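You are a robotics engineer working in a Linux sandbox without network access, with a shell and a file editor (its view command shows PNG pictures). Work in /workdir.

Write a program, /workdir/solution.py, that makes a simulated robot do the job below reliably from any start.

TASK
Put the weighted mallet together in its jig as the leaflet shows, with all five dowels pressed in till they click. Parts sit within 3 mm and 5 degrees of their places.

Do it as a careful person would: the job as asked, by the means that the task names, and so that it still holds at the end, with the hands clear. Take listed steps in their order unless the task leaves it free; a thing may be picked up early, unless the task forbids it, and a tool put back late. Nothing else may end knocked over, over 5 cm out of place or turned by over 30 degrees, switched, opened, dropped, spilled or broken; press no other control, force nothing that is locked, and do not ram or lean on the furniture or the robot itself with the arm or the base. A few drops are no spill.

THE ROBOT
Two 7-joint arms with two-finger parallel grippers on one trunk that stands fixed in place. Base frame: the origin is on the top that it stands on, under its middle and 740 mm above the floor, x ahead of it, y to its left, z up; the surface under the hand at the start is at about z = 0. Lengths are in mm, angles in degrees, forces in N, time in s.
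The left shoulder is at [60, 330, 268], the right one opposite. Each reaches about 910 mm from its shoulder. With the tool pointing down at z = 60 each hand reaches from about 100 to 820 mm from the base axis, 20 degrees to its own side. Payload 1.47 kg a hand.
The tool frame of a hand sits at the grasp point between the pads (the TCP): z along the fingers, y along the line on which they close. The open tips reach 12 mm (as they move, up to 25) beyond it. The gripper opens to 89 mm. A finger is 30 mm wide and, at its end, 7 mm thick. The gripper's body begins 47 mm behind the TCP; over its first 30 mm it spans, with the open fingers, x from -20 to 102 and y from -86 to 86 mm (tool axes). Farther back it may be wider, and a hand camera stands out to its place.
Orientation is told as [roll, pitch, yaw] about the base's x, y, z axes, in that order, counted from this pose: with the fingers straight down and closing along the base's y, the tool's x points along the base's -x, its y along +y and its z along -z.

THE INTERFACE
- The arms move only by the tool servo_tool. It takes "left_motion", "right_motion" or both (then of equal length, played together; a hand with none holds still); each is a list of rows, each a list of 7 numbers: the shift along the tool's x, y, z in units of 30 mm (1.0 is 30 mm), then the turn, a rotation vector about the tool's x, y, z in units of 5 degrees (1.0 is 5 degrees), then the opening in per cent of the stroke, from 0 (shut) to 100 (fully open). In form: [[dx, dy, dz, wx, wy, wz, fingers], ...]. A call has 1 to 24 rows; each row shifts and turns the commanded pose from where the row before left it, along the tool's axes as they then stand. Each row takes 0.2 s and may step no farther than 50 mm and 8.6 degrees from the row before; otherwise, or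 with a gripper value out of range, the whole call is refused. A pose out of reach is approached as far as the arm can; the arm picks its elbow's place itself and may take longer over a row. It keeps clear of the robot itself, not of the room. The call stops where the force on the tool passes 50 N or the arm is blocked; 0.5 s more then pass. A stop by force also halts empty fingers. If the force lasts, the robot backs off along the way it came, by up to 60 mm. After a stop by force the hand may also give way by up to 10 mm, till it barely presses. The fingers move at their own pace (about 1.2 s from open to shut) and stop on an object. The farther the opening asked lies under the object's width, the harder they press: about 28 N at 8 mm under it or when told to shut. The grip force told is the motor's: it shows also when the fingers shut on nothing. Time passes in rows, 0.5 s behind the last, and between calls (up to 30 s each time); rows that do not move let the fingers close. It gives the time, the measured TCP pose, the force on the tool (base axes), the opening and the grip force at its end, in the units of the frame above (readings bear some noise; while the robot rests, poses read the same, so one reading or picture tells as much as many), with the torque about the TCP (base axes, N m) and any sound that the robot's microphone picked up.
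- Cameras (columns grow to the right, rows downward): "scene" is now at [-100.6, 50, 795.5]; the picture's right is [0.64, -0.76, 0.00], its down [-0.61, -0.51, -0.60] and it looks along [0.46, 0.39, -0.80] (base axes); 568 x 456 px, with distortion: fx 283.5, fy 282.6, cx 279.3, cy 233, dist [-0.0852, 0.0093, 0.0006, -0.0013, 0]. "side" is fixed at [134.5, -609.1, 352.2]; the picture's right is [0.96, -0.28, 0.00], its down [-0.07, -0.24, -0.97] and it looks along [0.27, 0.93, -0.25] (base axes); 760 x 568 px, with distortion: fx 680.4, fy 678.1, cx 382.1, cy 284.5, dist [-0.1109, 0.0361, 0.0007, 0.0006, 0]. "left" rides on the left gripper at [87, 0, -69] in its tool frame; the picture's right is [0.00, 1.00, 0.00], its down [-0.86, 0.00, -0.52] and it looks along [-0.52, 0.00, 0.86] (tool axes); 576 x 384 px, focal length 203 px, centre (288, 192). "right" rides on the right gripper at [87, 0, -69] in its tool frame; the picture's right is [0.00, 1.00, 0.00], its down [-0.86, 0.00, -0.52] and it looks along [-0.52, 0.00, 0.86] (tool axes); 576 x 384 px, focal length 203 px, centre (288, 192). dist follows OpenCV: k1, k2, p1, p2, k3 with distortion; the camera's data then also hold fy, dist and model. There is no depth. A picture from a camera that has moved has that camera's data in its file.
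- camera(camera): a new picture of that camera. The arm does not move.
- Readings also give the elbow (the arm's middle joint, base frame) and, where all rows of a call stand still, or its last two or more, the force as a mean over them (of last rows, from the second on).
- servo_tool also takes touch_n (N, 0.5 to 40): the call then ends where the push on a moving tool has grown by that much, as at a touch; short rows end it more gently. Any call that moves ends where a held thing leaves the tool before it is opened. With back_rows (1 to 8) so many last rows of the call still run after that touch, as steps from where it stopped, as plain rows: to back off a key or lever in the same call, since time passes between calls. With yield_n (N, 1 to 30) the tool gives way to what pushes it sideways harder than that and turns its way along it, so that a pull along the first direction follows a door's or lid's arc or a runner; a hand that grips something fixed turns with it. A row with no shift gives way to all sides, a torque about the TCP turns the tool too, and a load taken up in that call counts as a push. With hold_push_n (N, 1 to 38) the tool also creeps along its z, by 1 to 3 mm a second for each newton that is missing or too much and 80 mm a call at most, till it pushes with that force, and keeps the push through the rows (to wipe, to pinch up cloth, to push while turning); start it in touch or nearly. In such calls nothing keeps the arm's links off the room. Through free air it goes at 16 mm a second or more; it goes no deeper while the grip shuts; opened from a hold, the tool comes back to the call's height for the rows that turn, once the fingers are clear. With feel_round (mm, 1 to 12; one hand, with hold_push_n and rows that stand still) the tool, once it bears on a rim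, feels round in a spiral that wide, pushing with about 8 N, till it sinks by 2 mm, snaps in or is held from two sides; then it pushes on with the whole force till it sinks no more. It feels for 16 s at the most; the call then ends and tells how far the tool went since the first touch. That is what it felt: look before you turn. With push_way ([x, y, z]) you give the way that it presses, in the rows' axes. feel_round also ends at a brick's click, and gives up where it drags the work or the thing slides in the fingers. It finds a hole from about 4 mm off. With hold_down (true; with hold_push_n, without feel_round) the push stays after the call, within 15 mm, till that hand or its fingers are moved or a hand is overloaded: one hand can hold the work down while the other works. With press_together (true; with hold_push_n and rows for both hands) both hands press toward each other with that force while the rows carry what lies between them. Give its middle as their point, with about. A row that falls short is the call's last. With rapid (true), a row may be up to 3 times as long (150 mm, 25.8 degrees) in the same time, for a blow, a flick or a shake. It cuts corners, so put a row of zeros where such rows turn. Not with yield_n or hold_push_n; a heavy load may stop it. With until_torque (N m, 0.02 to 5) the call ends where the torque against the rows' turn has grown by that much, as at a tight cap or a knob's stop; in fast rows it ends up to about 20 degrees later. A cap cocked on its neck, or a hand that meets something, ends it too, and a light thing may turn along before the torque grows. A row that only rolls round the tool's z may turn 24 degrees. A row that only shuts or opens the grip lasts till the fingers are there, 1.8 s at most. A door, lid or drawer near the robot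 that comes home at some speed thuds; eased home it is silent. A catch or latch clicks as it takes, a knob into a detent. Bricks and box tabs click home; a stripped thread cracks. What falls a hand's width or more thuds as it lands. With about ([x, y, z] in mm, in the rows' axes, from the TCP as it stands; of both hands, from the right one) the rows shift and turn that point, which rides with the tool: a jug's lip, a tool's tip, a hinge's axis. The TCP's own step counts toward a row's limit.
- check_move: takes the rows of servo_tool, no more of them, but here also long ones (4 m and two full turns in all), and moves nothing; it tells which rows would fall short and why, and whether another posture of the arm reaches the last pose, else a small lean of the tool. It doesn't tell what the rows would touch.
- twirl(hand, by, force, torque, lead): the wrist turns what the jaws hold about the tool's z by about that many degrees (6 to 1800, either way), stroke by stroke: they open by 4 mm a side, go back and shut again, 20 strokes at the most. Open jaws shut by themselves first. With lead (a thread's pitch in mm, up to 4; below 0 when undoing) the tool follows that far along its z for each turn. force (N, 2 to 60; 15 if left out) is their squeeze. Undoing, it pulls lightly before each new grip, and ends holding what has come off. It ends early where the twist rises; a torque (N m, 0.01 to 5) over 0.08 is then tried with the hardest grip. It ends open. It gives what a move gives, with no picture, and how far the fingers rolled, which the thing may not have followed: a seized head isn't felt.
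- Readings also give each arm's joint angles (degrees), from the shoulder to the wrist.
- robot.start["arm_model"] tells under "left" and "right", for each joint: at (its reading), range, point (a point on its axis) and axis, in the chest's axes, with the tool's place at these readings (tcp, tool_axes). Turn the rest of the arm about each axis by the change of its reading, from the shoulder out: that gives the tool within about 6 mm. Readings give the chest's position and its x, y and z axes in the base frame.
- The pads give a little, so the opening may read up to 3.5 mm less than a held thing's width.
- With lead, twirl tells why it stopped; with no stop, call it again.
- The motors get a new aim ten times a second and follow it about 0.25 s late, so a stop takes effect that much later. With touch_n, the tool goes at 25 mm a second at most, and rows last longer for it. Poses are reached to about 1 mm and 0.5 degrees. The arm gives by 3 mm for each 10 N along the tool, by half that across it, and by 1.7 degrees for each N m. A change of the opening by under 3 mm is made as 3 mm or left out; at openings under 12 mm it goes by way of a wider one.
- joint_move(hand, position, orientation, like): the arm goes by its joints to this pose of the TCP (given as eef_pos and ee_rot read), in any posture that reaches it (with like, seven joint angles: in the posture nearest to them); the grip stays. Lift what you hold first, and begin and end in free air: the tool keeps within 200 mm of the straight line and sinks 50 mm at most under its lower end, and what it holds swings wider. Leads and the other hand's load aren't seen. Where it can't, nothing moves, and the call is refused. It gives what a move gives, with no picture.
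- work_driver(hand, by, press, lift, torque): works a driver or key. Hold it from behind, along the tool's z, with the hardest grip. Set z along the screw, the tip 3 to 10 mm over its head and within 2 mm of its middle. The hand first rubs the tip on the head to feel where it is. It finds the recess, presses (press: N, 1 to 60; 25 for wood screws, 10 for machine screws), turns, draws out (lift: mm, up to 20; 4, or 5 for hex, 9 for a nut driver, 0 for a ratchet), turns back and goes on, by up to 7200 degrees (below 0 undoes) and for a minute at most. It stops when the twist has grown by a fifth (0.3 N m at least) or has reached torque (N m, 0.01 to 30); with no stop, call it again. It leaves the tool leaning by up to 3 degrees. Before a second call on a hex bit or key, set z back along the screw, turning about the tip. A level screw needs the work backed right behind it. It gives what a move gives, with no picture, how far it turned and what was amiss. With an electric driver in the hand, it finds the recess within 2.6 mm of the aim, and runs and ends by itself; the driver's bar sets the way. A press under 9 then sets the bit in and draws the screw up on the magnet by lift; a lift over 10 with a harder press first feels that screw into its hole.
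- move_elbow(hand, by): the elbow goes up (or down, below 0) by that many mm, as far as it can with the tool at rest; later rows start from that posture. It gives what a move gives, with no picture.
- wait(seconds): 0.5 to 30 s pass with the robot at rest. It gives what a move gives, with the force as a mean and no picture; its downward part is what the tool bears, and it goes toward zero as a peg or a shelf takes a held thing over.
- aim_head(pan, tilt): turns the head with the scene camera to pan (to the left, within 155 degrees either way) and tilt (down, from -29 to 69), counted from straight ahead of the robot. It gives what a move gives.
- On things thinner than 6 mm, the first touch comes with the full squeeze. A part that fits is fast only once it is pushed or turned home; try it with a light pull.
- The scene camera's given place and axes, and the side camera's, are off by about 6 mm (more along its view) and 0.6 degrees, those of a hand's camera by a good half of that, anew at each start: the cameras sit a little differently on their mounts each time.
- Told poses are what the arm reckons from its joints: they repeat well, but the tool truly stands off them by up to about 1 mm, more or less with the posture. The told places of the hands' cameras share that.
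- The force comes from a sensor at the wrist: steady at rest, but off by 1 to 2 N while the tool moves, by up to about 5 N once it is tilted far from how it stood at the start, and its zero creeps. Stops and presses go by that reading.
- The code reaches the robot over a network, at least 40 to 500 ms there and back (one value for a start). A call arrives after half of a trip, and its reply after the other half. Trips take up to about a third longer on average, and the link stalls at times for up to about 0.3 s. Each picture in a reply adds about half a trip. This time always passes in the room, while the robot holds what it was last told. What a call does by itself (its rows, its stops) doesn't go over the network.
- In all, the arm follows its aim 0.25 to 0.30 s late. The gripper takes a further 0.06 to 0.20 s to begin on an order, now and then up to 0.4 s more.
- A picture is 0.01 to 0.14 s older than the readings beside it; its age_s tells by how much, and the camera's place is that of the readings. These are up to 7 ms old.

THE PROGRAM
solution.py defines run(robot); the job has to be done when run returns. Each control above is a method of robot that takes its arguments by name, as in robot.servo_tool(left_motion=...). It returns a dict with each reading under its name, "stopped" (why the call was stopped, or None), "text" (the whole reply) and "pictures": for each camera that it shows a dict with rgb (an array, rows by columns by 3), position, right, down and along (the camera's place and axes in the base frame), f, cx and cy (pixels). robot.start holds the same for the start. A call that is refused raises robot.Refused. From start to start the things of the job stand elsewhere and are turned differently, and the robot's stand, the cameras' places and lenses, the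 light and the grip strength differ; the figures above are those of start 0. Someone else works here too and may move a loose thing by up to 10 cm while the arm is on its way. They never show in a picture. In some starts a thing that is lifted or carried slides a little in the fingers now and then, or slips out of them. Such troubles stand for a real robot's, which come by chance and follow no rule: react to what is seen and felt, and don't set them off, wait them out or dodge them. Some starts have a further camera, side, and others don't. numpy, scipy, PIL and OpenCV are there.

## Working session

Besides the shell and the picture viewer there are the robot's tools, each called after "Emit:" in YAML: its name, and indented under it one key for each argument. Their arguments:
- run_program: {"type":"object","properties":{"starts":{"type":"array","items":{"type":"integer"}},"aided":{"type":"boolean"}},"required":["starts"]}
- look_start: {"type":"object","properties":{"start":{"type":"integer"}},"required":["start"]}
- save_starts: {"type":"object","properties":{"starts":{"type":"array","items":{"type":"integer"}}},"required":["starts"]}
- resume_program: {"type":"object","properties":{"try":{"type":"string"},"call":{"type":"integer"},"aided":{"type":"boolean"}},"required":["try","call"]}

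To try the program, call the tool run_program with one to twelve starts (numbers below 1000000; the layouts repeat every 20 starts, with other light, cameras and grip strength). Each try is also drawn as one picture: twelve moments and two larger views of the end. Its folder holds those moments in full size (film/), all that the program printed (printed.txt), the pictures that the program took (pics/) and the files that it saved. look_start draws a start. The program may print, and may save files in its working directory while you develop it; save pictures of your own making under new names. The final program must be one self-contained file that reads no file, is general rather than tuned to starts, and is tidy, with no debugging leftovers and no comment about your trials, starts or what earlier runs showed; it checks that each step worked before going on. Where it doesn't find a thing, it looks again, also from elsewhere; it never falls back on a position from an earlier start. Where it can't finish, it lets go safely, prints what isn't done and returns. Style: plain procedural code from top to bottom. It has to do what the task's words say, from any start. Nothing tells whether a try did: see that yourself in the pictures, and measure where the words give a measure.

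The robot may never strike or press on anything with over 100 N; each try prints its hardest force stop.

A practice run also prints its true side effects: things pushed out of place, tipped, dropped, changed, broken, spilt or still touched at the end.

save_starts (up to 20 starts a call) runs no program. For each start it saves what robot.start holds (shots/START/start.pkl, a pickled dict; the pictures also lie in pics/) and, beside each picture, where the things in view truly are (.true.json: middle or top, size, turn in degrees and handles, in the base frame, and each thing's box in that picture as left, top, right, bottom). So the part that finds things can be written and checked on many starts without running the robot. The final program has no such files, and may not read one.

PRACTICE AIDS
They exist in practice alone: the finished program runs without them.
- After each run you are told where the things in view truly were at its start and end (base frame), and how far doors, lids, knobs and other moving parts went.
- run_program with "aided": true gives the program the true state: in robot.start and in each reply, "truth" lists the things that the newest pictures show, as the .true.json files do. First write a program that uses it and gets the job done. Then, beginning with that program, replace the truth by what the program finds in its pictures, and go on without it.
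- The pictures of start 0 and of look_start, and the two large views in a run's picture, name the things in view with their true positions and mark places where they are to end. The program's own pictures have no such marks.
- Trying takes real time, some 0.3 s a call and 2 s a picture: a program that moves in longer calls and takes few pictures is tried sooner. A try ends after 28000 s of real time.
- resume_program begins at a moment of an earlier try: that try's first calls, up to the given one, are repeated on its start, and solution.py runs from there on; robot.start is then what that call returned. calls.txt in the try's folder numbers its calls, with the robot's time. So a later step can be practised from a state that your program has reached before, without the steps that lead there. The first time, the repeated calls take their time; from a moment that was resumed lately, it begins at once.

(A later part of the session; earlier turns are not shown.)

```bash
cd /workdir && cat src/p4*
```

```text
# ---------------------------------------------------------------- Choosing a hold and a place

def site_at(frame, spins, entry=0.0, release=0.0, resting=shift(), final=False):
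    """A place for a part: its seat, the turns it may take, and how high above that it meets the work and is let go."""
    return dict(frame=frame, spins=spins, entry=entry, release=release, resting=resting, final=final)


def pose_at(site, height):
    return site['frame'] @ shift(z=height) @ site['resting']


def site_of(step):
    """The step's place: in the jig for the first cheek, in its block for a weight, else on that cheek as it lies."""
    kind, x, y, seat, entry, release = step
    frame, cheek = jig_pose(), all_of('marked cheek')[0]
    if kind != 'marked cheek':
        skew = (heading_of(cheek['pose'][:3, 0]) - heading_of(frame[:3, 0]) + 90) % 180 - 90
        frame = shift(*cheek['pose'][:2, 3] - frame[:2, 3]) @ frame @ turn(z=0 if kind == 'handle' else skew)
    frame = frame @ shift(x, y, seat)
    if kind == 'weight':
        frame[:2, 3] = min((block['pose'][:2, 3] for block in all_of('block')), key=lambda xy: np.linalg.norm(xy - frame[:2, 3]))
    return site_at(frame, range(0, 360, KINDS[kind].get('period', 15)), entry - seat, release - seat, final=True)


def empty_rack_holes():
    sites = [site_at(all_of('rack')[0]['pose'] @ shift(x, y, 4), [0], 16) for x, y in RACK_HOLES]
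    return [site for site in sites if not any(in_place(dowel, site) for dowel in all_of('dowel') if not dowel.get('lost'))]


def spare_sites(part, stances, goal=None):
    """Free places to set a part down, turned by one of the stances: on the jig's plate, or where parts have lain.

    With a goal, only those from which the left hand can take the part on to it.
    Where the fingers stand out under a squat part, they let it go a little above the place.
    """
    kind, solids = part['kind'], solids_of(others_than())
    frames = [jig_pose() @ shift(-110, y, 16) for y in (0, -54, 54)] + [shift(*spot) for spot in robot_state['spots']]
    sites = [site_at(frame, range(0, 360, 45), resting=resting_pose(kind, stance)) for frame in frames for stance in stances
             if clearances(carried(frame, [(0, 0, 22)]), solids).min() > 15]
    for site in sites if goal else []:
        period = KINDS[kind].get('period', 1)
        onward = {spin: plan_move('left', dict(kind=kind, pose=site['frame'] @ turn(z=spin) @ site['resting']), [goal], (0,))
                  for spin in {spin % period for spin in site['spins']}}
        site['spins'] = [spin for spin in site['spins'] if onward[spin % period]]
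    return [dict(site, release=height) for height in ((0,) if kind == 'dowel' else (0, 6, 13)) for site in sites]


def closings_on(part):
    """The lines along which the fingers may close on a part as it lies: direction, width and a point."""
    spec, pose = KINDS[part['kind']], part['pose']
    if not is_round(part):
        size, point = np.ptp(spec['corners'], axis=0), carried(pose, (spec.get('hold', 0), 0, spec['middle'][2]))
        return [(pose[:3, axis], size[axis], point) for axis in range(3) if size[axis] < STROKE - 20]
    axis, middle = pose[:3, 2], middle_of(part)
    if abs(axis[2]) > 0.9:
        return [(unit(np.cross(axis, turn(z=a)[:3, 0])), 2 * spec['radius'], middle) for a in range(0, 180, 15)]
    return [(unit(np.cross(axis, (0, 0, 1))), 2 * spec['radius'], middle), (axis, spec['boxes'][0][5], middle)]


def holds_on(part, tilts):
    """Ways to hold a part as it lies: a cost, the tool's pose and the width between the pads."""
    axis, holds = part['pose'][:3, 2], []
    for (closing, width, point), sign in itertools.product(closings_on(part), (1, -1)):
        if abs(closing[2]) > 0.6:
            continue
        frame = shift(*point)
        ahead = unit(np.cross(sign * closing, (0, 0, -1)))
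        frame[:3, :3] = np.c_[ahead, sign * closing, np.cross(ahead, sign * closing)]
        if abs(axis @ closing) < 0.5:
            frame = frame @ turn(y=(heading_of((axis @ frame[:3, 2], axis @ ahead)) + 45) % 90 - 45)
        corners = carried(inverse(frame) @ part['pose'], KINDS[part['kind']]['corners'])
        top, height, extent = corners[:, 2].min(), np.ptp(corners[:, 2]), np.clip(np.ptp(corners[:, 0]) / 2, 16, 65)
        least = height / 2 + 2 if is_round(part) and abs(axis[2]) <= 0.9 and height < 25 else 7
        depths = sorted({min(depth, height - 1.3) for depth in (21 if height > 40 else 15, 12, 9.5, 7)}, reverse=True)
        for tilt, share, (rank, depth) in itertools.product(tilts, (0, 0.33, -0.33, 0.66, -0.66), enumerate(depths)):
            if depth >= least:
                corner = 15 * math.sin(math.radians(tilt))
                tool = (frame @ shift(share * extent + corner, 0, top + depth - abs(corner))
                        @ turn(y=tilt) @ shift(z=-fingertip(width)))
                cost = 6 * abs(share) + 1.2 * rank + abs(abs(tilt) - abs(tilts[0])) / 4 + abs(heading_of(tool[:3, 0])) / 150
                holds.append((cost, tool, width))
    return holds


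def grip_of(part, tool):
    """The part's pose in this tool frame, counted with its top toward the hand."""
    grip, middle = inverse(tool) @ part['pose'], KINDS[part['kind']]['middle']
    return grip @ shift(*middle) @ turn(x=180) @ shift(*-middle) if grip[2, 2] > 0.01 else grip


def hand_fits(tool, gaps, solids, grow=0.0):
    points = carried(tool, np.vstack([hand_points(gap, grow) for gap in gaps]))
    if points[:, 2].min() < 0.8:
        return False
    solids = solids_near(solids, carried(tool, (20, 0, -75)), 160)
    return all(clearances(points[first::5], solids).min() > 0.8 for first in range(5))


def hover_over(tool):
    return raised(shift(z=65) @ tool, hand_points(STROKE), CARRY_HEIGHT + 3)


def is_over(hand, tool, wrist):
    """Whether the hand hovers over this pose, with its wrist on that side."""
    now = robot_state['aim'][hand]
    return (np.linalg.norm(tool[:2, 3] - now[:2, 3]) < 12 and abs(hover_over(tool)[2, 3] - now[2, 3]) < 12
            and side_of(joints_of(hand)) == wrist and np.linalg.norm(turn_between(tool, now)) < 12)


def reaches(hand, tool, solids, wrist, barred):
    """Whether the arm reaches this pose and the one above it; barred keeps the like of what it does not."""
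    key = (wrist, *np.round(tool[:3, 3] / 50), *np.round(tool[:3, :2].ravel() * 8))
    hover = hover_over(tool)
    if (key not in barred and hand_fits(hover, [STROKE], solids, 8)
            and posture_for(hand, [tool, hover], solids, wrist) is not None):
        return True
    barred.add(key)
    return False


def setting_for(hand, part, grip, width, sites, solids, wrist, barred):
    """The first of these sites, turned as is best, at which the hand can let go of a part so held; or None."""
    for site in sites:
        near, ways = solids_near(solids, site['frame'][:3, 3], 300), []
        for spin in site['spins']:
            turned = dict(site, frame=site['frame'] @ turn(z=spin))
            tool = pose_at(turned, site['release']) @ inverse(grip)
            if angle_between(tool[:3, 2], (0, 0, -1)) < (14 if site['final'] else 62):
                ways.append((abs(heading_of(tool[:3, 0]) - 5), tool, turned))
        for _, tool, turned in sorted(ways, key=lambda way: way[0]):
            body = carried(pose_at(turned, site['entry'] + 3), KINDS[part['kind']]['skin'])
            if (hand_fits(tool, [width, width + 12], near, 1.5) and clearances(body, near).min() > 1
                    and reaches(hand, tool, solids, wrist, barred)):
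                return turned
    return None


def plan_move(hand, part, sites, tilts):
    """The best way for this hand to take the part to one of the sites; or None."""
    solids, own = obstacles_for(hand, part), solids_of([part])
    near, settings, barred = solids_near(solids, middle_of(part), 300), {}, set()
    holds = [hold for hold in holds_on(part, tilts) if not any(
        np.linalg.norm(hold[1][:3, 3] - old[:3, 3]) < 7 and abs(hold[1][:3, 1] @ old[:3, 1]) > 0.9
        for old in part.get('failed', []))]
    postures = [(cost + 3 * abs(wrist) - 4 * is_over(hand, tool, wrist), number, wrist)
                for number, (cost, tool, _) in enumerate(holds) for wrist in (0, 1, -1)]
    options = [(cost + extra, number, wrist, spare, grow) for cost, number, wrist in postures
               for extra, spare, grow in ((0, 12, 6), (1, 11, 3), (3, 8, 1.5), (6, 5, 0))]
    ruled_out = set()
    for _, number, wrist, spare, grow in sorted(options):
        _, tool, width = holds[number]
        if (number, wrist) in ruled_out:
            continue
        ruled_out.add((number, wrist))
        grip = grip_of(part, tool)
        key = (wrist, *np.round(grip[:3, 2 if is_round(part) else 0:] * 5).ravel())
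        if settings.get(key, True) is None:
            continue
        if not hand_fits(tool, [width + 5], near):
            ruled_out.update({(number, 0), (number, 1), (number, -1)})
        elif not hand_fits(tool, [width + spare, width], near, grow) or not hand_fits(tool, [width + spare], own):
            ruled_out.remove((number, wrist))
        elif reaches(hand, tool, solids, wrist, barred):
            settings[key] = setting_for(hand, part, grip, width, sites, solids, wrist, barred)
            if settings[key]:
                return dict(hand=hand, tool=tool, wrist=wrist, width=width, spare=spare, site=settings[key])
    return None


def plan_drag(part):
    """How the shut fingertips can slide a part that no hold fits to where there is more room round it; or None."""
    solids, top = obstacles_for('left', part), middle_of(part)
    near, skin = solids_near(solids, top, 450), carried(part['pose'], KINDS[part['kind']]['skin'])
    while solid_distances(np.array([top]), solids_of([part])).min() < -0.2:
        top[2] += 0.5
    _, hold, width = min(holds_on(part, (0,)), key=lambda hold: hold[0], default=(0, shift(*top) @ FINGERS_DOWN, 60))
    fingers = carried(shift(z=8) @ hold, hand_points(width + 20))
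    least, room, ways = min(clearances(skin, near).min(), 0) - 1, clearances(fingers, near).min(), []
    for length, heading in itertools.product((25, 50, 80, 120, 170), range(0, 360, 15)):
        way = length * (jig_pose() @ turn(z=heading))[:3, 0]
        rolls = is_round(part) and abs(part['pose'][2, 2]) < 0.9 and abs(part['pose'][:3, 2] @ way) < 0.8 * length
        gain = min(clearances(fingers + way, near).min(), 8) - room
        if gain > 2 and not rolls and all(clearances(skin + way * share, near).min() > least for share in np.linspace(0, 1, 15)):
            ways.append((length / 30 - gain, way))
    offsets = ((0, 0), (0, 4), (0, -4), (11, 0), (-11, 0))
    for (_, way), offset, spin in itertools.product(sorted(ways, key=lambda way: way[0])[:8], offsets, (0, 180, 90, -90)):
        tool = shift(*top) @ pointing_down(heading_of(way) + spin) @ shift(*offset, -fingertip(0))
        passed = [shift(*way * share) @ tool for share in np.linspace(1, 0, 8)]
        if (all(hand_fits(pose, [0], near) for pose in passed)
                and posture_for('left', passed + [hover_over(tool)], solids, 0) is not None):
            return dict(hand='left', tool=tool, wrist=0, way=way)
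    return None


def next_move(part, site):
    """Straight to its place if that can be done; else to where the part can be taken better."""
    upright = abs(part['pose'][2, 2]) > 0.8
    across = np.array((1, 0, 0) if abs(part['pose'][2, 1]) > 0.7 and not is_round(part) else (0, 1, 0))
    hands = [hand for hand in SHOULDERS if part['refused'].count(hand) < 2]
    plan = plan_move('left', part, [site], (0, 10, -10)) if upright and 'left' in hands else None
    stopovers = [] if plan else spare_sites(part, [shift()], site)
    tilts = (0, 12, -12, 25, -25, 40, -40) if upright else (45, -45, 35, -35, 55, -55)
    for hand in hands:
        plan = plan or plan_move(hand, part, stopovers, tilts)
        if not plan and not upright:
            leans = (90, -90) if is_round(part) else (38, -38)
            plan = plan_move(hand, part, spare_sites(part, [turn(*across * lean) for lean in leans]), (0, 15, -15, 30, -30))
    plan = plan or plan_drag(part)
    if not plan:
        part.update(lost=True, failed=[], refused=[], doubted=part['doubted'] + [middle_of(part)])
        raise Trouble(f"there is no way to take hold of the {part['kind']}")
    return plan


# ---------------------------------------------------------------- Handling

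def line_up_over(part, site):
    """Brings a hand over the part and measures it from there; gives the plan and that view."""
    view = None
    for _ in range(5):
        plan = next_move(part, site)
        hand, hover = plan['hand'], hover_over(plan['tool'])
        if view and view['hand'] == hand and is_over(hand, plan['tool'], plan['wrist']):
            return plan, view
        park(OTHER[hand])
        if hand not in robot_state['calibrated']:
            calibrate(hand)
        try:
            travel(hand, hover, posture_for(hand, [plan['tool'], hover], obstacles_for(hand, part), plan['wrist']))
        except Refusal:
            part['failed'].append(plan['tool'])
            part['refused'].append(hand)
            continue
        view = register(look(hand), middle_of(part))
        if not confirm(part, view):
            raise Trouble(f"the {part['kind']} is not where it was")
        for other in others_than(part):
            if other['kind'] in LOOSE_PARTS and not other.get('fixed') and solid_distances(
                    np.array([middle_of(part)]), solids_of([other])).min() < 90:
                fit([flat(other, 2, 2)], [view], (4, 2.5, 1.5))
    raise Trouble(f"the {part['kind']} does not keep its place")


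def note_miss(part, plan):
    """Keeps a hold from being tried again; after every third miss the part is looked for anew."""
    part['failed'].append(plan['tool'])
    if len(part['failed']) % 3 == 0:
        part.update(lost=True, doubted=part['doubted'] + [middle_of(part)])


def pick_up(part, plan, view):
    hand, width = plan['hand'], plan['width']
    told = robot_state['aim'][hand] @ inverse(view['tool'])
    target = told @ plan['tool']
    set_gap(hand, width + plan['spare'])
    glide(hand, shift(z=45) @ target)
    if glide(hand, target, 4, touch_n=5) and tool_of(hand)[2, 3] > target[2, 3] + 2:
        note_miss(part, plan)
        raise Trouble(f"the fingers met something on their way down to the {part['kind']}")
    set_gap(hand, width - 8.5 if width > 21 else 0)
    if abs(gap_of(hand) - width) > 3:
        set_gap(hand, max(gap_of(hand) + 6, width + plan['spare']))
        note_miss(part, plan)
        raise Trouble(f"the fingers did not close on the {part['kind']}")
    grip = grip_of(part, inverse(told) @ robot_state['aim'][hand])
    robot_state['load'][hand] = dict(thing=part, grip=grip, width=width)
    part.update(failed=[], refused=[], stuck=False, clicks=robot_state['clicks'])
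    rise(hand)


def drag(part, plan, view):
    """Slides a part along under the shut fingertips."""
    target = robot_state['aim']['left'] @ inverse(view['tool']) @ plan['tool']
    set_gap('left', 0)
    glide('left', shift(z=20) @ target)
    glide('left', shift(z=-4) @ target, 2, touch_n=3)
    part['lost'] = True
    if abs(tool_of('left')[2, 3] - target[2, 3]) < 3:
        glide('left', shift(*plan['way']) @ robot_state['aim']['left'], 6, hold_push_n=6)
        part['pose'] = shift(*plan['way']) @ part['pose']
    else:
        part['doubted'].append(middle_of(part))
    robot_state['aim']['left'] = tool_of('left')
    glide('left', shift(z=15) @ robot_state['aim']['left'], 5)


def measure_grip(view):
    """Measures how the held part sits in the fingers, where it may have slid or swung."""
    load, tool, finds = load_of(view['hand']), view['tool'], []
    part, pads = load['thing'], shift(z=fingertip(load['width']) - 6)
    for slide, swing in itertools.product((0, 4, 8, 13, -4), (0, 6, -6, 14, -14)):
        part['pose'] = tool @ shift(z=slide) @ pads @ turn(y=swing) @ inverse(pads) @ load['grip']
        fit([(part, tool[:3, :3], (0.8, 0.4, 2.5, 0.3, 1.0, 0 if is_round(part) else 0.4))], [view], (4, 2.5, 1.5, 1.5))
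        finds.append((support(part, [view])[0] - 0.03 * (slide != 0) - 0.05 * (swing != 0), part['pose']))
    score, part['pose'] = max(finds, key=lambda find: find[0])
    load['grip'] = inverse(tool) @ part['pose']
    return score


def height_over(part, site):
    """How high the part is above its seat."""
    middle = KINDS[part['kind']]['middle']
    return (carried(part['pose'], middle) - carried(pose_at(site, 0), middle))[2]


def aim_at(hand, site):
    """Brings the held part just above its place, by what the camera shows of both."""
    for _ in range(4):
        view = register(look(hand), site['frame'][:3, 3])
        measure_grip(view)
        error = inverse(view['tool']) @ pose_at(site, site['entry'] + 7) @ inverse(load_of(hand)['grip'])
        if glide(hand, robot_state['aim'][hand] @ error, 5, touch_n=6):
            raise Trouble('the part met something on the way to its place')
        if np.linalg.norm(error[:2, 3]) < 0.6 and abs(error[2, 3]) < 3:
            break


def lower_into(hand, site):
    """Lowers the held part to where it is let go, feeling for the way in if it meets a rim; says whether it is in."""
    part, still = load_of(hand)['thing'], [[0, 0, 0, 0, 0, 0, robot_state['opening'][hand]]] * 3
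    for may_feel in (True, True, False):
        depth = height_over(part, site) - site['release'] + (3 if site['release'] == 0 else 0)
        glide(hand, shift(z=-depth) @ robot_state['aim'][hand], 2, touch_n=4)
        height = height_over(part, site)
        if height < site['release'] + 2.5 or height > site['entry'] + 4 or not may_feel:
            return height < max(site['release'] + 2.5, site['entry'] - 14)
        call('servo_tool', **{f'{hand}_motion': still}, hold_push_n=9, feel_round=3,
             push_way=(-tool_of(hand)[2, :3]).tolist())
        robot_state['aim'][hand] = tool_of(hand)
        if height_over(part, site) < site['release'] + 1:
            return True


def let_go(hand):
    load = robot_state['load'].pop(hand)
    set_gap(hand, load['width'] + 12)
    glide(hand, robot_state['aim'][hand] @ shift(z=-30), 6)
    rise(hand)


def put_down(hand, site):
    part, grip = load_of(hand)['thing'], load_of(hand)['grip']
    low = pose_at(site, site['release']) @ inverse(grip)
    hover = raised(pose_at(site, site['entry'] + 16) @ inverse(grip), outline_of(hand))
    travel(hand, hover, posture_for(hand, [low, hover], surroundings(hand), side_of(joints_of(hand))))
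    if not site['final']:
        glide(hand, shift(z=20) @ low)
        glide(hand, shift(z=-3) @ low, 2, touch_n=2.5)
        let_go(hand)
        part.update(pose=pose_at(site, 0), lost=10 < tilt_of(site['resting']) < 80)
        return
    for _ in range(3):
        aim_at(hand, site)
        at_rest, centred = reading(hand, 'contact_force'), robot_state['aim'][hand]
        if lower_into(hand, site):
            if part['kind'] == 'dowel':
                push_down(hand, tool_of(hand)[2, 3] - height_over(part, site), 11, at_rest)
            elif site['release'] == 0:
                glide(hand, shift(z=tool_of(hand)[2, 3] - centred[2, 3]) @ centred, 0.5, touch_n=3)
            let_go(hand)
            part['pose'] = pose_at(site, 0)
            return
        glide(hand, shift(z=max(5.0, site['entry'] + 10 - height_over(part, site))) @ robot_state['aim'][hand], 5)
    raise Trouble(f"the {part['kind']} does not go into its place")


def press(part, site, force):
    """Presses on a part with the shut fingertips; gives how high they feel it to be above its seat."""
    kind = part['kind']
    spot = (-22 if kind == 'handle' else 0, 0, KINDS[kind]['boxes'][0][5])
    top = carried(part['pose'], spot)
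    target = shift(*top) @ pointing_down(0 if kind == 'dowel' else 90) @ shift(z=-fingertip(0))
    above = raised(target, hand_points(0), max(CARRY_HEIGHT, top[2] + 12))
    travel('left', above, posture_for('left', [target, above], surroundings('left'), 0))
    set_gap('left', 0)
    glide('left', above)
    at_rest, lowest = reading('left', 'contact_force'), shift(z=-height_over(part, site) - 6) @ target
    glide('left', lowest, 2, touch_n=3)
    push_down('left', lowest[2, 3], force, at_rest)
    height = tool_of('left')[2, 3] - fingertip(0) - carried(pose_at(site, 0), spot)[2]
    glide('left', shift(z=10) @ robot_state['aim']['left'], 5)
    rise('left')
    return height


def inspect(part, site):
    """Looks at a part that is in its place, and measures how it sits there; gives the view."""
    set_gap('left', STROKE)
    over = raised(robot_state['aim']['left'], hand_points(STROKE), site['frame'][2, 3] + 85)
    glide('left', over)
    part['lost'] = True
    view = register(look('left'), site['frame'][:3, 3])
    score, part['pose'] = seated(part['kind'], site, [view])
    if score < SURE:
        raise Trouble(f"the {part['kind']} is not to be seen in its place")
    part['lost'] = False
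    return view


def in_place(part, site):
    """Whether the part has entered its place, so that at most a push from above is wanting."""
    kind, pose = part['kind'], inverse(site['frame']) @ part['pose']
    period = KINDS[kind].get('period', 1)
    skew = (heading_of(pose[:3, 0]) + period / 2) % period - period / 2
    aside = np.linalg.norm((carried(pose, KINDS[kind]['middle']) - KINDS[kind]['middle'])[:2])
    return aside < 4 and abs(skew) < 4 and abs(pose[2, 2]) > 0.99 and height_over(part, site) < site['entry'] - 2


def make_fast(part, site):
    """Sees to it that the part sits all the way down, and that a dowel has clicked."""
    dowel = part['kind'] == 'dowel'
    for force in (28, 36, 42) if dowel else (0, 10, 18):
        clicked = robot_state['clicks'] > part['clicks']
        felt = press(part, site, 12 if dowel and clicked else force) if force else math.inf
        view = inspect(part, site)
        down = height_over(part, site) < 1.8 or -3 < felt < 2
        if down and (not dowel or force > 40 or robot_state['clicks'] > part['clicks']):
            part.update(pose=pose_at(site, 0), fixed=True)
            fit([flat(part, 0.8, 0.8)], [view], (3, 2, 1.5, 1.5))
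            return
    part['stuck'] = True
    raise Trouble(f"the {part['kind']} does not sit in its place")


def free_hands():
    """Sets down whatever is held, and opens the hands up in the free air."""
    for hand in SHOULDERS:
        rise(hand)
        load = load_of(hand)
        if load:
            part, grip = load['thing'], load['grip']
            site = setting_for(hand, part, grip, load['width'], spare_sites(part, stances_of(part['kind'])),
                               surroundings(hand), side_of(joints_of(hand)), set())
            if site is None or load.get('awkward'):
                glide(hand, shift(z=-foot_of(part) - 3) @ robot_state['aim'][hand], 3, touch_n=4)
                let_go(hand)
                part['lost'] = True
            else:
                load['awkward'] = True
                put_down(hand, site)
        if gap_of(hand) < STROKE - 3:
            set_gap(hand, STROKE)


def do_step(steps):
    """Takes a part to its place in one of these steps, which are all of a kind; gives the step that is done.

    It tries again whenever something goes wrong.
    """
    kind, sites = steps[0][0], [site_of(step) for step in steps]
    loose = [thing for thing in all_of(kind) if not thing.get('fixed')]
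    part = min(loose, key=lambda thing: (bool(thing.get('lost')), middle_of(thing)[0]))
    part.update(clicks=robot_state['clicks'], failed=[], refused=[], doubted=[])
    for _ in range(16):
        try:
            free_hands()
            park('right')
            if part.get('lost'):
                seek(part, sites + (empty_rack_holes() if kind == 'dowel' else []))
            if part.get('stuck') or not any(in_place(part, site) for site in sites):
                plan, view = line_up_over(part, sites[0])
                if 'way' in plan:
                    drag(part, plan, view)
                    continue
                pick_up(part, plan, view)
                put_down(plan['hand'], plan['site'])
            for step, site in zip(steps, sites):
                if in_place(part, site):
                    make_fast(part, site)
                    return step
        except Trouble as trouble:
            print(f'Trying again, as {trouble}.')
    raise Trouble(f'the {kind} could not be put in its place')


def begin(robot):
    robot_state.update({'robot': robot, 'reading': robot.start, 'clicks': 0, 'spots': [], 'calibrated': set()})
    robot_state.update({name: {} for name in ('model', 'aim', 'opening', 'load', 'mount', 'grey', 'hand points')})
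    things[:] = [dict(kind='trunk', pose=shift())]
    for hand, shoulder in SHOULDERS.items():
        model = {name: np.array(robot.start['arm_model'][hand][name], float)
                 for name in ('at', 'range', 'point', 'axis', 'tcp', 'tool_axes')}
        robot_state['model'][hand] = dict(model, axis=unit(model['axis']))
        robot_state['aim'][hand] = tool_of(hand)
        robot_state['opening'][hand] = 100.0
        robot_state['mount'][hand] = NOMINAL_MOUNT
        things.append(dict(kind='column', pose=shift(*shoulder[:2])))
    prepare_models()


def run(robot):
    begin(robot)
    to_do = list(STEPS)
    try:
        survey()
        while to_do:
            to_do.remove(do_step([step for step in to_do if step[0] == to_do[0][0]]))
        print('The mallet is put together.')
    except Trouble as trouble:
        print(f'Giving up, as {trouble}. Not in place:', ', '.join(step[0] for step in to_do))
    for _ in range(3):
        try:
            free_hands()
            rise('left', 200)
            return
        except Trouble as trouble:
            print(f'The hands are not clear yet, as {trouble}.')
```

```bash
cd /workdir && cat src/tail.py dev.py sh.py; grep -v "^ *$" runs/016_start103/log.txt | cut -c1-200 | sed -n 1,200p | tail -110
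```

```text
# ======== dev only
import pickle, copy, time as _time
DEV = dict(n=0, t0=_time.time())
TRUE_NAMES = {'marked cheek': ('marked cheek', -90), 'red cheek': ('red cheek', -90), 'handle': ('mallet handle', 90), 'block': ('core block', 90), 'weight': ('brass weight', 0), 'dowel': ('dowel', 0)}
def r1(v, n=1): return np.round(np.asarray(v, float), n).tolist()
def desc(t):
    m = middle_of(t); s = f"{t['kind']} {r1(m)} yaw {heading_of(t['pose'][:3, 0]):.1f} tilt {tilt_of(t['pose']):.1f}"
    tr = DEV.get('truth')
    if tr and t['kind'] in TRUE_NAMES:
        name, d = TRUE_NAMES[t['kind']]
        c = [i for i in tr if i['name'] == name]
        if c:
            i = min(c, key=lambda i: np.linalg.norm(m - i['centre']))
            s += f" | err {r1(m - i['centre'])}" + ('' if is_round(t) else f" dyaw {(heading_of(t['pose'][:3, 0]) - i['yaw'] - d + 90) % 180 - 90:.1f}") + f" ttilt {i['tilt']}"
    return s
def now(): return f"[{robot_state['reading'].get('time_s', 0):.0f}s]"
def wrap(name, after=None, before=None):
    f = globals()[name]
    def g(*a, **k):
        if before: before(*a, **k)
        r = f(*a, **k)
        if after: after(r, *a, **k)
        return r
    globals()[name] = g
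def dev_look(hand):
    call('wait', seconds=0.5)
    r = robot_state['robot'].camera(camera=hand)
    DEV['truth'] = r.get('truth'); DEV['n'] += 1
    pic = r['pictures'][hand]
    import inspect as _i
    tag = [f.function for f in _i.stack()[1:6] if f.function not in ('g', '<listcomp>')][:3]
    load = load_of(hand)
    pickle.dump(dict(pic=pic, hand=hand, reading={k: v for k, v in robot_state['reading'].items() if k not in ('pictures', 'text', 'truth')}, things=copy.deepcopy(things), held=None if not load else ([i for i, t in enumerate(things) if t is load['thing']][0], load['grip'], load['width']), mount=robot_state['mount'], grey=robot_state['grey'], truth=DEV['truth'], tag=tag), open(f"v{DEV['n']:03d}.pkl", 'wb'))
    print(f"    look {DEV['n']} {tag[0]} {now()}")
    return view_from(hand, pic)
look = dev_look
def after_call(r, control, **k):
    h = k.get('hand') or ('right' if 'right_motion' in k else 'left'); R = robot_state['reading']
    if control == 'joint_move':
        dj = np.abs(joints_of(h) - k['like']).max()
        if dj > 6 or r or abs(k['like'][4]) > 60: print(f"    jm {h} {r1(k['position'], 0)} like {r1(k['like'], 0)} got {r1(joints_of(h), 0)} {r}")
    elif control == 'servo_tool' and (r or R.get('heard') or DEV.get('loud')):
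        print(f"    servo {r1(reading(h, 'eef_pos'))} aim {r1(robot_state['aim'][h][:3, 3])} F {r1(reading(h, 'contact_force'))} gap {gap_of(h)} {R.get('heard', '')} {'FEEL ' if 'feel_round' in k else ''}{(r or '').split(';')[0][:70]}")
wrap('call', after_call)
_call = call
def call(control, **k):
    try: return _call(control, **k)
    except Refusal as e:
        print('    REFUSED', e, r1(joints_of(k.get('hand', 'left')), 0), '->', r1(k.get('like', 0), 0), r1(k.get('position', 0), 0)); raise
def after_survey(r):
    print('survey', now(), 'mount', r1((inverse(NOMINAL_MOUNT) @ robot_state['mount']['left'])[:3, 3]), r1(turn_between(NOMINAL_MOUNT, robot_state['mount']['left']), 2))
    for t in things[3:]:
        if t['kind'] != 'dowel': print('  ', desc(t) if 'hue' in KINDS[t['kind']] and not t.get('fixed') else (t['kind'], r1(t['pose'][:3, 3]), round(heading_of(t['pose'][:3, 0]), 2)), 'LOST' if t.get('lost') else '')
wrap('survey', after_survey)
_best_of = best_of
def best_of(finds):
    DEV['scores'] = r1(sorted([f[0] for f in finds], reverse=True)[:3], 2)
    if not robot_state['calibrated'] or len(all_of('weight')) < 2: print('   scores', DEV['scores'])
    return _best_of(finds)
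wrap('do_step', before=lambda steps: print('STEP', steps[0][:3], now(), f"real {_time.time() - DEV['t0']:.0f}"))
wrap('confirm', lambda r, part, view: print('  confirm', r, DEV['scores'], desc(part)))
def before_pick(part, plan, view):
    g = inverse(part['pose']) @ plan['tool']
    print(f"  pick {plan['hand']} {'final' if plan['site']['final'] else 'spare ' + str(r1(plan['site']['frame'][:3, 3], 0))} head {heading_of(plan['tool'][:3, 0]):.0f} tilt {angle_between(plan['tool'][:3, 2], (0, 0, -1)):.0f} w {plan['width']}+{plan['spare']} tcp {r1(g[:3, 3])}")
wrap('pick_up', before=before_pick)
def before_grip(view): DEV['g'] = load_of(view['hand'])['grip']
def after_grip(r, view):
    l = load_of(view['hand']); m = KINDS[l['thing']['kind']]['middle']
    print(f"  grip {r:.2f} d {r1(carried(l['grip'], m) - carried(DEV['g'], m))} rot {r1(DEV['g'][:3, :3] @ turn_between(DEV['g'], l['grip']))} reg {r1(view['tool'][:3, 3] - tool_of(view['hand'])[:3, 3])}", desc(l['thing']))
wrap('measure_grip', after_grip, before_grip)
wrap('lower_into', lambda r, hand, site: print(f"  lowered {r} height {height_over(load_of(hand)['thing'], site):.1f} (release {site['release']}, entry {site['entry']})"))
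def before_push(*a): DEV['loud'] = DEV.get('push loud')
def after_push(r, hand, lowest, force, rest): DEV['loud'] = False; print(f"  pushed to {force} N: tcp z {tool_of(hand)[2, 3]:.1f} clicks {robot_state['clicks']}")
wrap('push_down', after_push, before_push)
wrap('press', lambda r, part, site, force: print(f'  pressed {force}: felt {r:.1f}'))
_score_of = score_of
def score_of(thing, views):
    s = _score_of(thing, views); DEV.setdefault('all', []).append(s); return s
def before_inspect(*a): DEV['all'] = []
wrap('inspect', lambda r, part, site: print('  inspect', round(height_over(part, site), 1), r1(DEV['all'], 2), 'off', r1(middle_of(part) - carried(pose_at(site, 0), KINDS[part['kind']]['middle'])), desc(part)), before_inspect)
wrap('finds_anyhow', lambda r, part, views, centre, reach, sites: [print(f'  anyhow {reach} {s:.2f} ({len(views)} views)', desc(dict(kind=part['kind'], pose=p))) for s, p in r])
def before_seek(part, site):
    print('  seek', desc(part), now()); DEV['seeks'] = DEV.get('seeks', 0) + 1
    if DEV['seeks'] > 1: raise SystemExit('dev cap')
def after_seek(r, part, site): print('  seek found', desc(part)); DEV['seeks'] = 0
wrap('seek', after_seek, before_seek)
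_print = print
def print(*a, **k):
    with open('log.txt', 'a') as f: _print(*a, file=f)
    if str(a[0]).startswith(('Trying', 'Giving', 'The ', 'END', 'STOP', 'FAILED')): _print(*a, **k)
    if str(a[0]).startswith('Trying again'):
        DEV['troubles'] = DEV.get('troubles', 0) + 1
        if DEV['troubles'] > 8: raise SystemExit('dev cap')
_run = run
def run(robot):
    try:
        _run(robot)
    except SystemExit as e:
        print('STOP', e)
    finally:
        print('END', now(), f"real {_time.time() - DEV['t0']:.0f}", 'looks', DEV['n'])
wrap('drag', before=lambda part, plan, view: print(f"  pick DRAG way {r1(plan['way'], 0)} head {heading_of(plan['tool'][:3, 0]):.0f}", desc(part)))
def before_next(*a): DEV['tn'] = _time.process_time()
def after_next(r, *a):
    if _time.process_time() - DEV['tn'] > 5: print(f"  planning took {_time.process_time() - DEV['tn']:.0f}")
wrap('next_move', after_next, before_next)
"""offline harness: exec the sources"""
import pickle, json, time, sys
src=''.join(open(f'/workdir/src/{p}.py').read() for p in ('p1','p2','p3','p4') if __import__('os').path.exists(f'/workdir/src/{p}.py'))
exec(compile(src,'sol','exec'))
from tools import load, sheet, gam
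from lay import L
class Mock:
    class Refused(Exception): pass
    def __init__(s,start): s.start=start
def true_jig(s):
    d=[i[1] for i in L[s%20] if i[0]=='dowel']
    kx=380 if min(abs(np.array([p[0] for p in d])[:,None]-np.array([308,344,380,416,452])).min(1))<2 else 330
    p=d[0];i=round((p[0]-kx+72)/36);ky=p[1]-(22 if i%2==0 else -22)
    return np.array([kx+85,ky+160.])
def draw(view,rgb,ths,scale=2,g=0.7):
    im=cv2.resize(gam(np.asarray(rgb),g),None,fx=scale,fy=scale,interpolation=cv2.INTER_CUBIC)
    for t in ths:
        if 'edges' in KINDS[t['kind']]:
            pts,_=edges_facing(t['kind'],t['pose'],camera_of(view)[:3,3])
            if not len(pts): continue
            pts=pts[in_sight(view,pts,blockers_of(t))]
        elif t['kind'] in('leaflet','wall'):
            b=KINDS[t['kind']]['boxes'][0]
            pts=carried(t['pose'],[(0,y,0) for y in range(-210,211,10)]+[(0,y,z) for y in (-210,210) for z in range(0,330,10)] if t['kind']=='leaflet' else [(x,0,0) for x in range(-400,400,10)])
        else: continue
        px,d=project(view,pts)
        for p in px[d>30]: cv2.circle(im,tuple(int(v) for v in np.clip(np.round(((p+0.5)*scale-0.5)*16),-1e6,1e6)),16,(0,0,255) if t['kind']!='dowel' else (255,0,255),-1,cv2.LINE_AA,4)
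    return im
def restore(path):
    """put the state of a saved look back; gives view, record"""
    d=load(path)
    if 'model' not in robot_state: begin(Mock(load('/workdir/shots/0/start.pkl')))
    robot_state['reading']=d['reading']; things[:]=d['things']; robot_state['mount']=dict(d['mount']); robot_state['grey']=d['grey']
    robot_state['load']={}
    if d['held']: robot_state['load'][d['hand']]=dict(thing=things[d['held'][0]],grip=d['held'][1],width=d['held'][2])
    return view_from(d['hand'],d['pic']),d
def show(paths,out='v/a.png',cols=2,crop=None,scale=2,marks=True):
    ims=[]
    for p in paths:
        v,d=restore(p); im=draw(v,d['pic']['rgb'],others_than() if marks else [],scale)
        if crop: im=im[crop[2]*scale:crop[3]*scale,crop[0]*scale:crop[1]*scale]
        im=np.ascontiguousarray(im); cv2.putText(im,p[-8:-4],(5,18),0,0.6,(255,255,0),2); ims.append(im)
    sheet(ims,cols,out)
def first_views(run,n=7):
    """views of the survey, masked with the things known at the first look after it"""
    k=1
    while load(f'runs/{run}/v{k:03d}.pkl')['tag'][0]=='look_at': k+=1
    vs=[restore(f'runs/{run}/v{i:03d}.pkl')[0] for i in range(1,k)]
    restore(f'runs/{run}/v{k:03d}.pkl'); robot_state['first views']=with_known_edges(vs)
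    robot_state['spots']=[middle_of(t)*(1,1,0) for t in things if t['kind'] in LOOSE_PARTS and not t.get('lost')]
    return vs
def tell(t): return f"{t['kind']} {middle_of(t).round(1)} tilt {tilt_of(t['pose']):.1f} head {heading_of(t['pose'][:3,0]):.0f}/{heading_of(t['pose'][:3,2]):.0f}"
def tell_plan(p):
    if not p: return None
    s=f"{p['hand']} wrist {p['wrist']} at {p['tool'][:3,3].round()} head {heading_of(p['tool'][:3,0]):.0f} tilt {angle_between(p['tool'][:3,2],(0,0,-1)):.0f}"
    return s+(f" DRAG {p['way'].round()}" if 'way' in p else f" w {p['width']}+{p['spare']} to {'final' if p['site']['final'] else p['site']['frame'][:3,3].round()} release {p['site']['release']} stance {tilt_of(p['site']['resting']):.0f}")
exec(open('/workdir/dev.py').read())
# sh.py run n,n,n [cols] [crop x0,x1,y0,y1] [scale] [marks]
import glob
a=sys.argv; run=f'runs/{a[1]}' if '_' in a[1] else glob.glob(f'runs/{int(a[1]):03d}_*')[0]
show([f'{run}/v{int(n):03d}.pkl' for n in a[2].split(',')],'v/a.png',int(a[3]) if len(a)>3 else 2,tuple(map(int,a[4].split(','))) if len(a)>4 and a[4]!='-' else None,int(a[5]) if len(a)>5 else 1,len(a)<7)
   scores [0.44, 0.39, 0.29]
    jm right [474.0, -171.0, 362.0] like [14.0, -6.0, 8.0, 102.0, -1.0, 85.0, -50.0] got [21.0, -6.0, 1.0, 102.0, -2.0, 85.0, -50.0] 
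    look 1 look_at [14s]
    look 2 look_at [18s]
    look 3 look_at [23s]
    look 4 look_at [31s]
    look 5 look_at [34s]
    look 6 look_at [36s]
    jm left [518.0, 400.0, 230.0] like [-6.0, -1.0, -2.0, 118.0, -0.0, 63.0, 41.0] got [12.0, -1.0, -20.0, 118.0, -0.0, 63.0, 41.0] 
    jm left [414.0, 630.0, 230.0] like [-40.0, -1.0, 0.0, 118.0, 0.0, 63.0, -40.0] got [-4.0, -1.0, -36.0, 118.0, -0.0, 63.0, -40.0] 
    look 7 look_at [43s]
    look 8 look_at [47s]
   scores [0.75, 0.35, 0.25]
   scores [0.73]
   scores [0.69, 0.37, 0.0]
   scores [0.82, 0.76, 0.3]
   scores [0.76, 0.34, 0.3]
   scores [0.73, 0.05, 0.0]
   scores [0.05, 0.0]
survey [47s] mount [3.3, -1.3, 4.3] [0.02, 0.06, -0.11]
   ('jig', [414.9, 400.4, 0.0], 0.11) 
   ('rack', [257.9, 239.8, 0.0], 0.16) 
   ('wall', [0.0, 787.3, 0.0], 0.0) 
   ('leaflet', [526.9, 420.6, 0.0], 1.11) 
   ('leaflet', [531.3, -317.4, 0.0], 0.11) 
   marked cheek [136.0, 575.9, 9.0] yaw 96.6 tilt 0.0 | err [0.0, -0.1, -0.0] dyaw 0.6 ttilt 0 
   red cheek [320.6, 681.6, 9.0] yaw 169.2 tilt 0.0 | err [-0.4, 0.6, 0.0] dyaw 0.2 ttilt 0 
   handle [375.1, 550.2, 11.0] yaw -2.9 tilt 0.0 | err [1.1, 1.2, 0.0] dyaw 0.1 ttilt 0 
   block [464.2, 273.4, 11.0] yaw 158.0 tilt 0.0 | err [0.2, 0.4, -0.0] dyaw -0.0 ttilt 0 
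   block [278.2, 67.2, 11.0] yaw 104.0 tilt 0.0 | err [0.2, 0.2, 0.0] dyaw 0.0 ttilt 0 
   weight [443.6, 99.3, 10.5] yaw 0.1 tilt 0.0 | err [0.6, 0.3, -0.5] ttilt 0 
   weight [325.0, 370.2, 10.5] yaw 0.1 tilt 0.0 | err [156.0, 165.2, -0.5] ttilt 0 LOST
STEP ('marked cheek', 0, 0) [47s] real 133
    look 9 line_up_over [67s]
  confirm True [0.8, 0.76, 0.33] marked cheek [135.7, 576.6, 9.0] yaw 96.4 tilt 0.0 | err [-0.3, 0.6, -0.0] dyaw 0.4 ttilt 0
  pick left final head 6 tilt 0 w 58.0+12 tcp [0.0, 0.0, 27.1]
    servo [135.9, 576.4, 36.9] aim [135.7, 576.4, 27.5] F [-0.9, -0.9, 2.1] gap 70.0  stopped in row 12 (left hand): the force on the tool changed by as muc
Trying again, as the fingers met something on their way down to the marked cheek.
    look 10 line_up_over [78s]
  confirm True [0.75, 0.44, 0.4] marked cheek [157.0, 636.2, 9.0] yaw 102.2 tilt 0.0 | err [-0.0, 0.2, 0.0] dyaw 0.2 ttilt 0
    look 11 line_up_over [82s]
  confirm True [0.76, 0.72, 0.31] marked cheek [156.9, 635.9, 9.0] yaw 102.1 tilt 0.0 | err [-0.1, -0.1, 0.0] dyaw 0.1 ttilt 0
  pick left final head 12 tilt 0 w 58.0+12 tcp [0.0, 0.0, 27.1]
    look 12 aim_at [97s]
  grip 0.77 d [-0.5, 0.0, 0.1] rot [0.1, 0.0, -0.1] reg [0.1, 0.5, -0.2] marked cheek [415.1, 399.8, 90.6] yaw 180.0 tilt 0.2 | err [0.1, -0.2, -0.4] dyaw -0.0 ttilt 0
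    look 13 aim_at [102s]
  grip 0.69 d [0.0, 0.0, -0.1] rot [0.1, -0.2, 0.1] reg [0.1, 0.5, -0.2] marked cheek [415.1, 400.1, 32.0] yaw -179.6 tilt 0.3 | err [0.1, 0.1, -0.0] dyaw 0.4 ttilt 0
  lowered True height 4.1 (release 4, entry 8)
    look 14 inspect [112s]
  inspect -0.3 [0.76, 0.77, 0.76] off [-0.2, 0.4, -0.3] marked cheek [414.7, 400.8, 16.7] yaw -0.0 tilt 0.0 | err [-0.3, -0.2, -0.3] dyaw -0.0 ttilt 0
STEP ('dowel', -19.5, 41) [112s] real 161
    jm left [434.0, 307.0, 178.0] like [40.0, -23.0, -17.0, 157.0, 109.0, -19.0, -57.0] got [41.0, -24.0, -17.0, 157.0, 108.0, -20.0, -55.0] 
    jm left [186.0, 262.0, 127.0] like [66.0, -31.0, -25.0, 161.0, 163.0, -49.0, -125.0] got [68.0, -31.0, -26.0, 161.0, 162.0, -49.0, -123.0] 
    look 15 line_up_over [123s]
  confirm False [0.04, 0.0] dowel [185.8, 261.6, 31.0] yaw 0.2 tilt 0.0 | err [-72.2, -0.4, 0.0] ttilt 0
Trying again, as the dowel is not where it was.
  seek dowel [185.8, 261.6, 31.0] yaw 0.2 tilt 0.0 | err [-72.2, -0.4, 0.0] ttilt 0 [123s]
    jm left [368.0, 206.0, 169.0] like [58.0, -34.0, -20.0, 162.0, 122.0, -18.0, -68.0] got [59.0, -34.0, -20.0, 162.0, 120.0, -19.0, -66.0] 
    jm left [388.0, 102.0, 240.0] like [48.0, -37.0, -13.0, 163.0, 81.0, 12.0, -12.0] got [47.0, -36.0, -12.0, 163.0, 82.0, 12.0, -12.0] 
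    look 16 look_at [132s]
    look 17 look_at [136s]
    look 18 look_at [140s]
  anyhow 150 0.21 (3 views) dowel [247.9, 249.5, 25.0] yaw 89.8 tilt 90.0 | err [-10.1, -12.5, -6.0] ttilt 0
  anyhow 150 0.20 (3 views) dowel [248.1, 232.9, 27.0] yaw 90.1 tilt 90.0 | err [-9.9, -29.1, -4.0] ttilt 0
    look 19 look_at [150s]
    look 20 look_at [153s]
    look 21 look_at [157s]
  anyhow 24 0.11 (3 views) dowel [264.6, 237.1, 50.2] yaw -0.7 tilt 21.7 | err [6.6, -24.9, 19.2] ttilt 0
  anyhow 24 -0.10 (3 views) dowel [247.3, 231.7, 21.0] yaw 90.2 tilt 90.0 | err [-10.7, -30.3, -10.0] ttilt 0
    look 22 look_at [165s]
    look 23 look_at [168s]
    look 24 look_at [172s]
  anyhow 24 0.24 (3 views) dowel [248.0, 247.1, 25.0] yaw 90.3 tilt 90.0 | err [-10.0, -14.9, -6.0] ttilt 0
  anyhow 24 0.12 (3 views) dowel [264.6, 240.8, 25.0] yaw 71.0 tilt 90.0 | err [6.6, -21.2, -6.0] ttilt 0
    look 25 look_at [181s]
    look 26 look_at [184s]
    look 27 look_at [186s]
    jm left [518.0, 400.0, 230.0] like [-6.0, -1.0, -2.0, 118.0, -0.0, 63.0, 33.0] got [11.0, -1.0, -20.0, 118.0, -1.0, 63.0, 34.0] 
    jm left [414.0, 630.0, 230.0] like [-40.0, -1.0, 0.0, 118.0, 0.0, 63.0, -48.0] got [-5.0, -1.0, -36.0, 118.0, -0.0, 63.0, -48.0] 
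    look 28 look_at [193s]
    look 29 look_at [197s]
    look 30 look_at [202s]
    look 31 look_at [205s]
  anyhow 430 0.35 (16 views) dowel [418.7, 257.3, 27.6] yaw 0.1 tilt 16.5 | err [16.7, -4.7, -3.4] ttilt 0
  anyhow 430 0.27 (16 views) dowel [399.2, 211.7, 8.1] yaw -176.9 tilt 94.4 | err [33.2, -6.3, -22.9] ttilt 0
    look 32 look_at [240s]
    look 33 look_at [244s]
    look 34 look_at [247s]
  anyhow 24 0.27 (3 views) dowel [388.6, 211.3, 5.0] yaw 0.1 tilt 90.0 | err [22.6, -6.7, -26.0] ttilt 0
  anyhow 24 0.25 (3 views) dowel [414.7, 231.6, 29.2] yaw -1.0 tilt 9.6 | err [12.7, -30.4, -1.8] ttilt 0
    look 35 look_at [257s]
    look 36 look_at [260s]
    look 37 look_at [264s]
  anyhow 24 0.23 (3 views) dowel [353.4, 235.6, 25.0] yaw 126.4 tilt 90.0 | err [-12.6, 17.6, -6.0] ttilt 0
  anyhow 24 0.20 (3 views) dowel [391.5, 208.4, 5.0] yaw -0.3 tilt 90.0 | err [25.5, -9.6, -26.0] ttilt 0
    look 38 look_at [275s]
    look 39 look_at [278s]
    look 40 look_at [281s]
    jm left [518.0, 400.0, 230.0] like [-7.0, -1.0, -1.0, 118.0, -0.0, 63.0, 58.0] got [9.0, -1.0, -18.0, 118.0, -0.0, 63.0, 58.0] 
    jm left [414.0, 630.0, 230.0] like [-40.0, -1.0, 0.0, 118.0, 0.0, 63.0, -23.0] got [-6.0, -1.0, -34.0, 118.0, -1.0, 63.0, -23.0] 
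    look 41 look_at [288s]
    look 42 look_at [292s]
    look 43 look_at [297s]
    look 44 look_at [301s]
  anyhow 430 0.13 (29 views) dowel [544.6, 507.4, 63.0] yaw 111.6 tilt 90.0 | err [142.6, 245.4, 32.0] ttilt 0
  anyhow 430 0.10 (29 views) dowel [532.2, 321.6, 49.0] yaw 0.0 tilt 0.0 | err [130.2, 59.6, 18.0] ttilt 0
Trying again, as the dowel was not found.
  seek dowel [185.8, 261.6, 31.0] yaw 0.2 tilt 0.0 | err [-72.2, -0.4, 0.0] ttilt 0 [301s]
STOP dev cap
END [301s] real 567 looks 44
```

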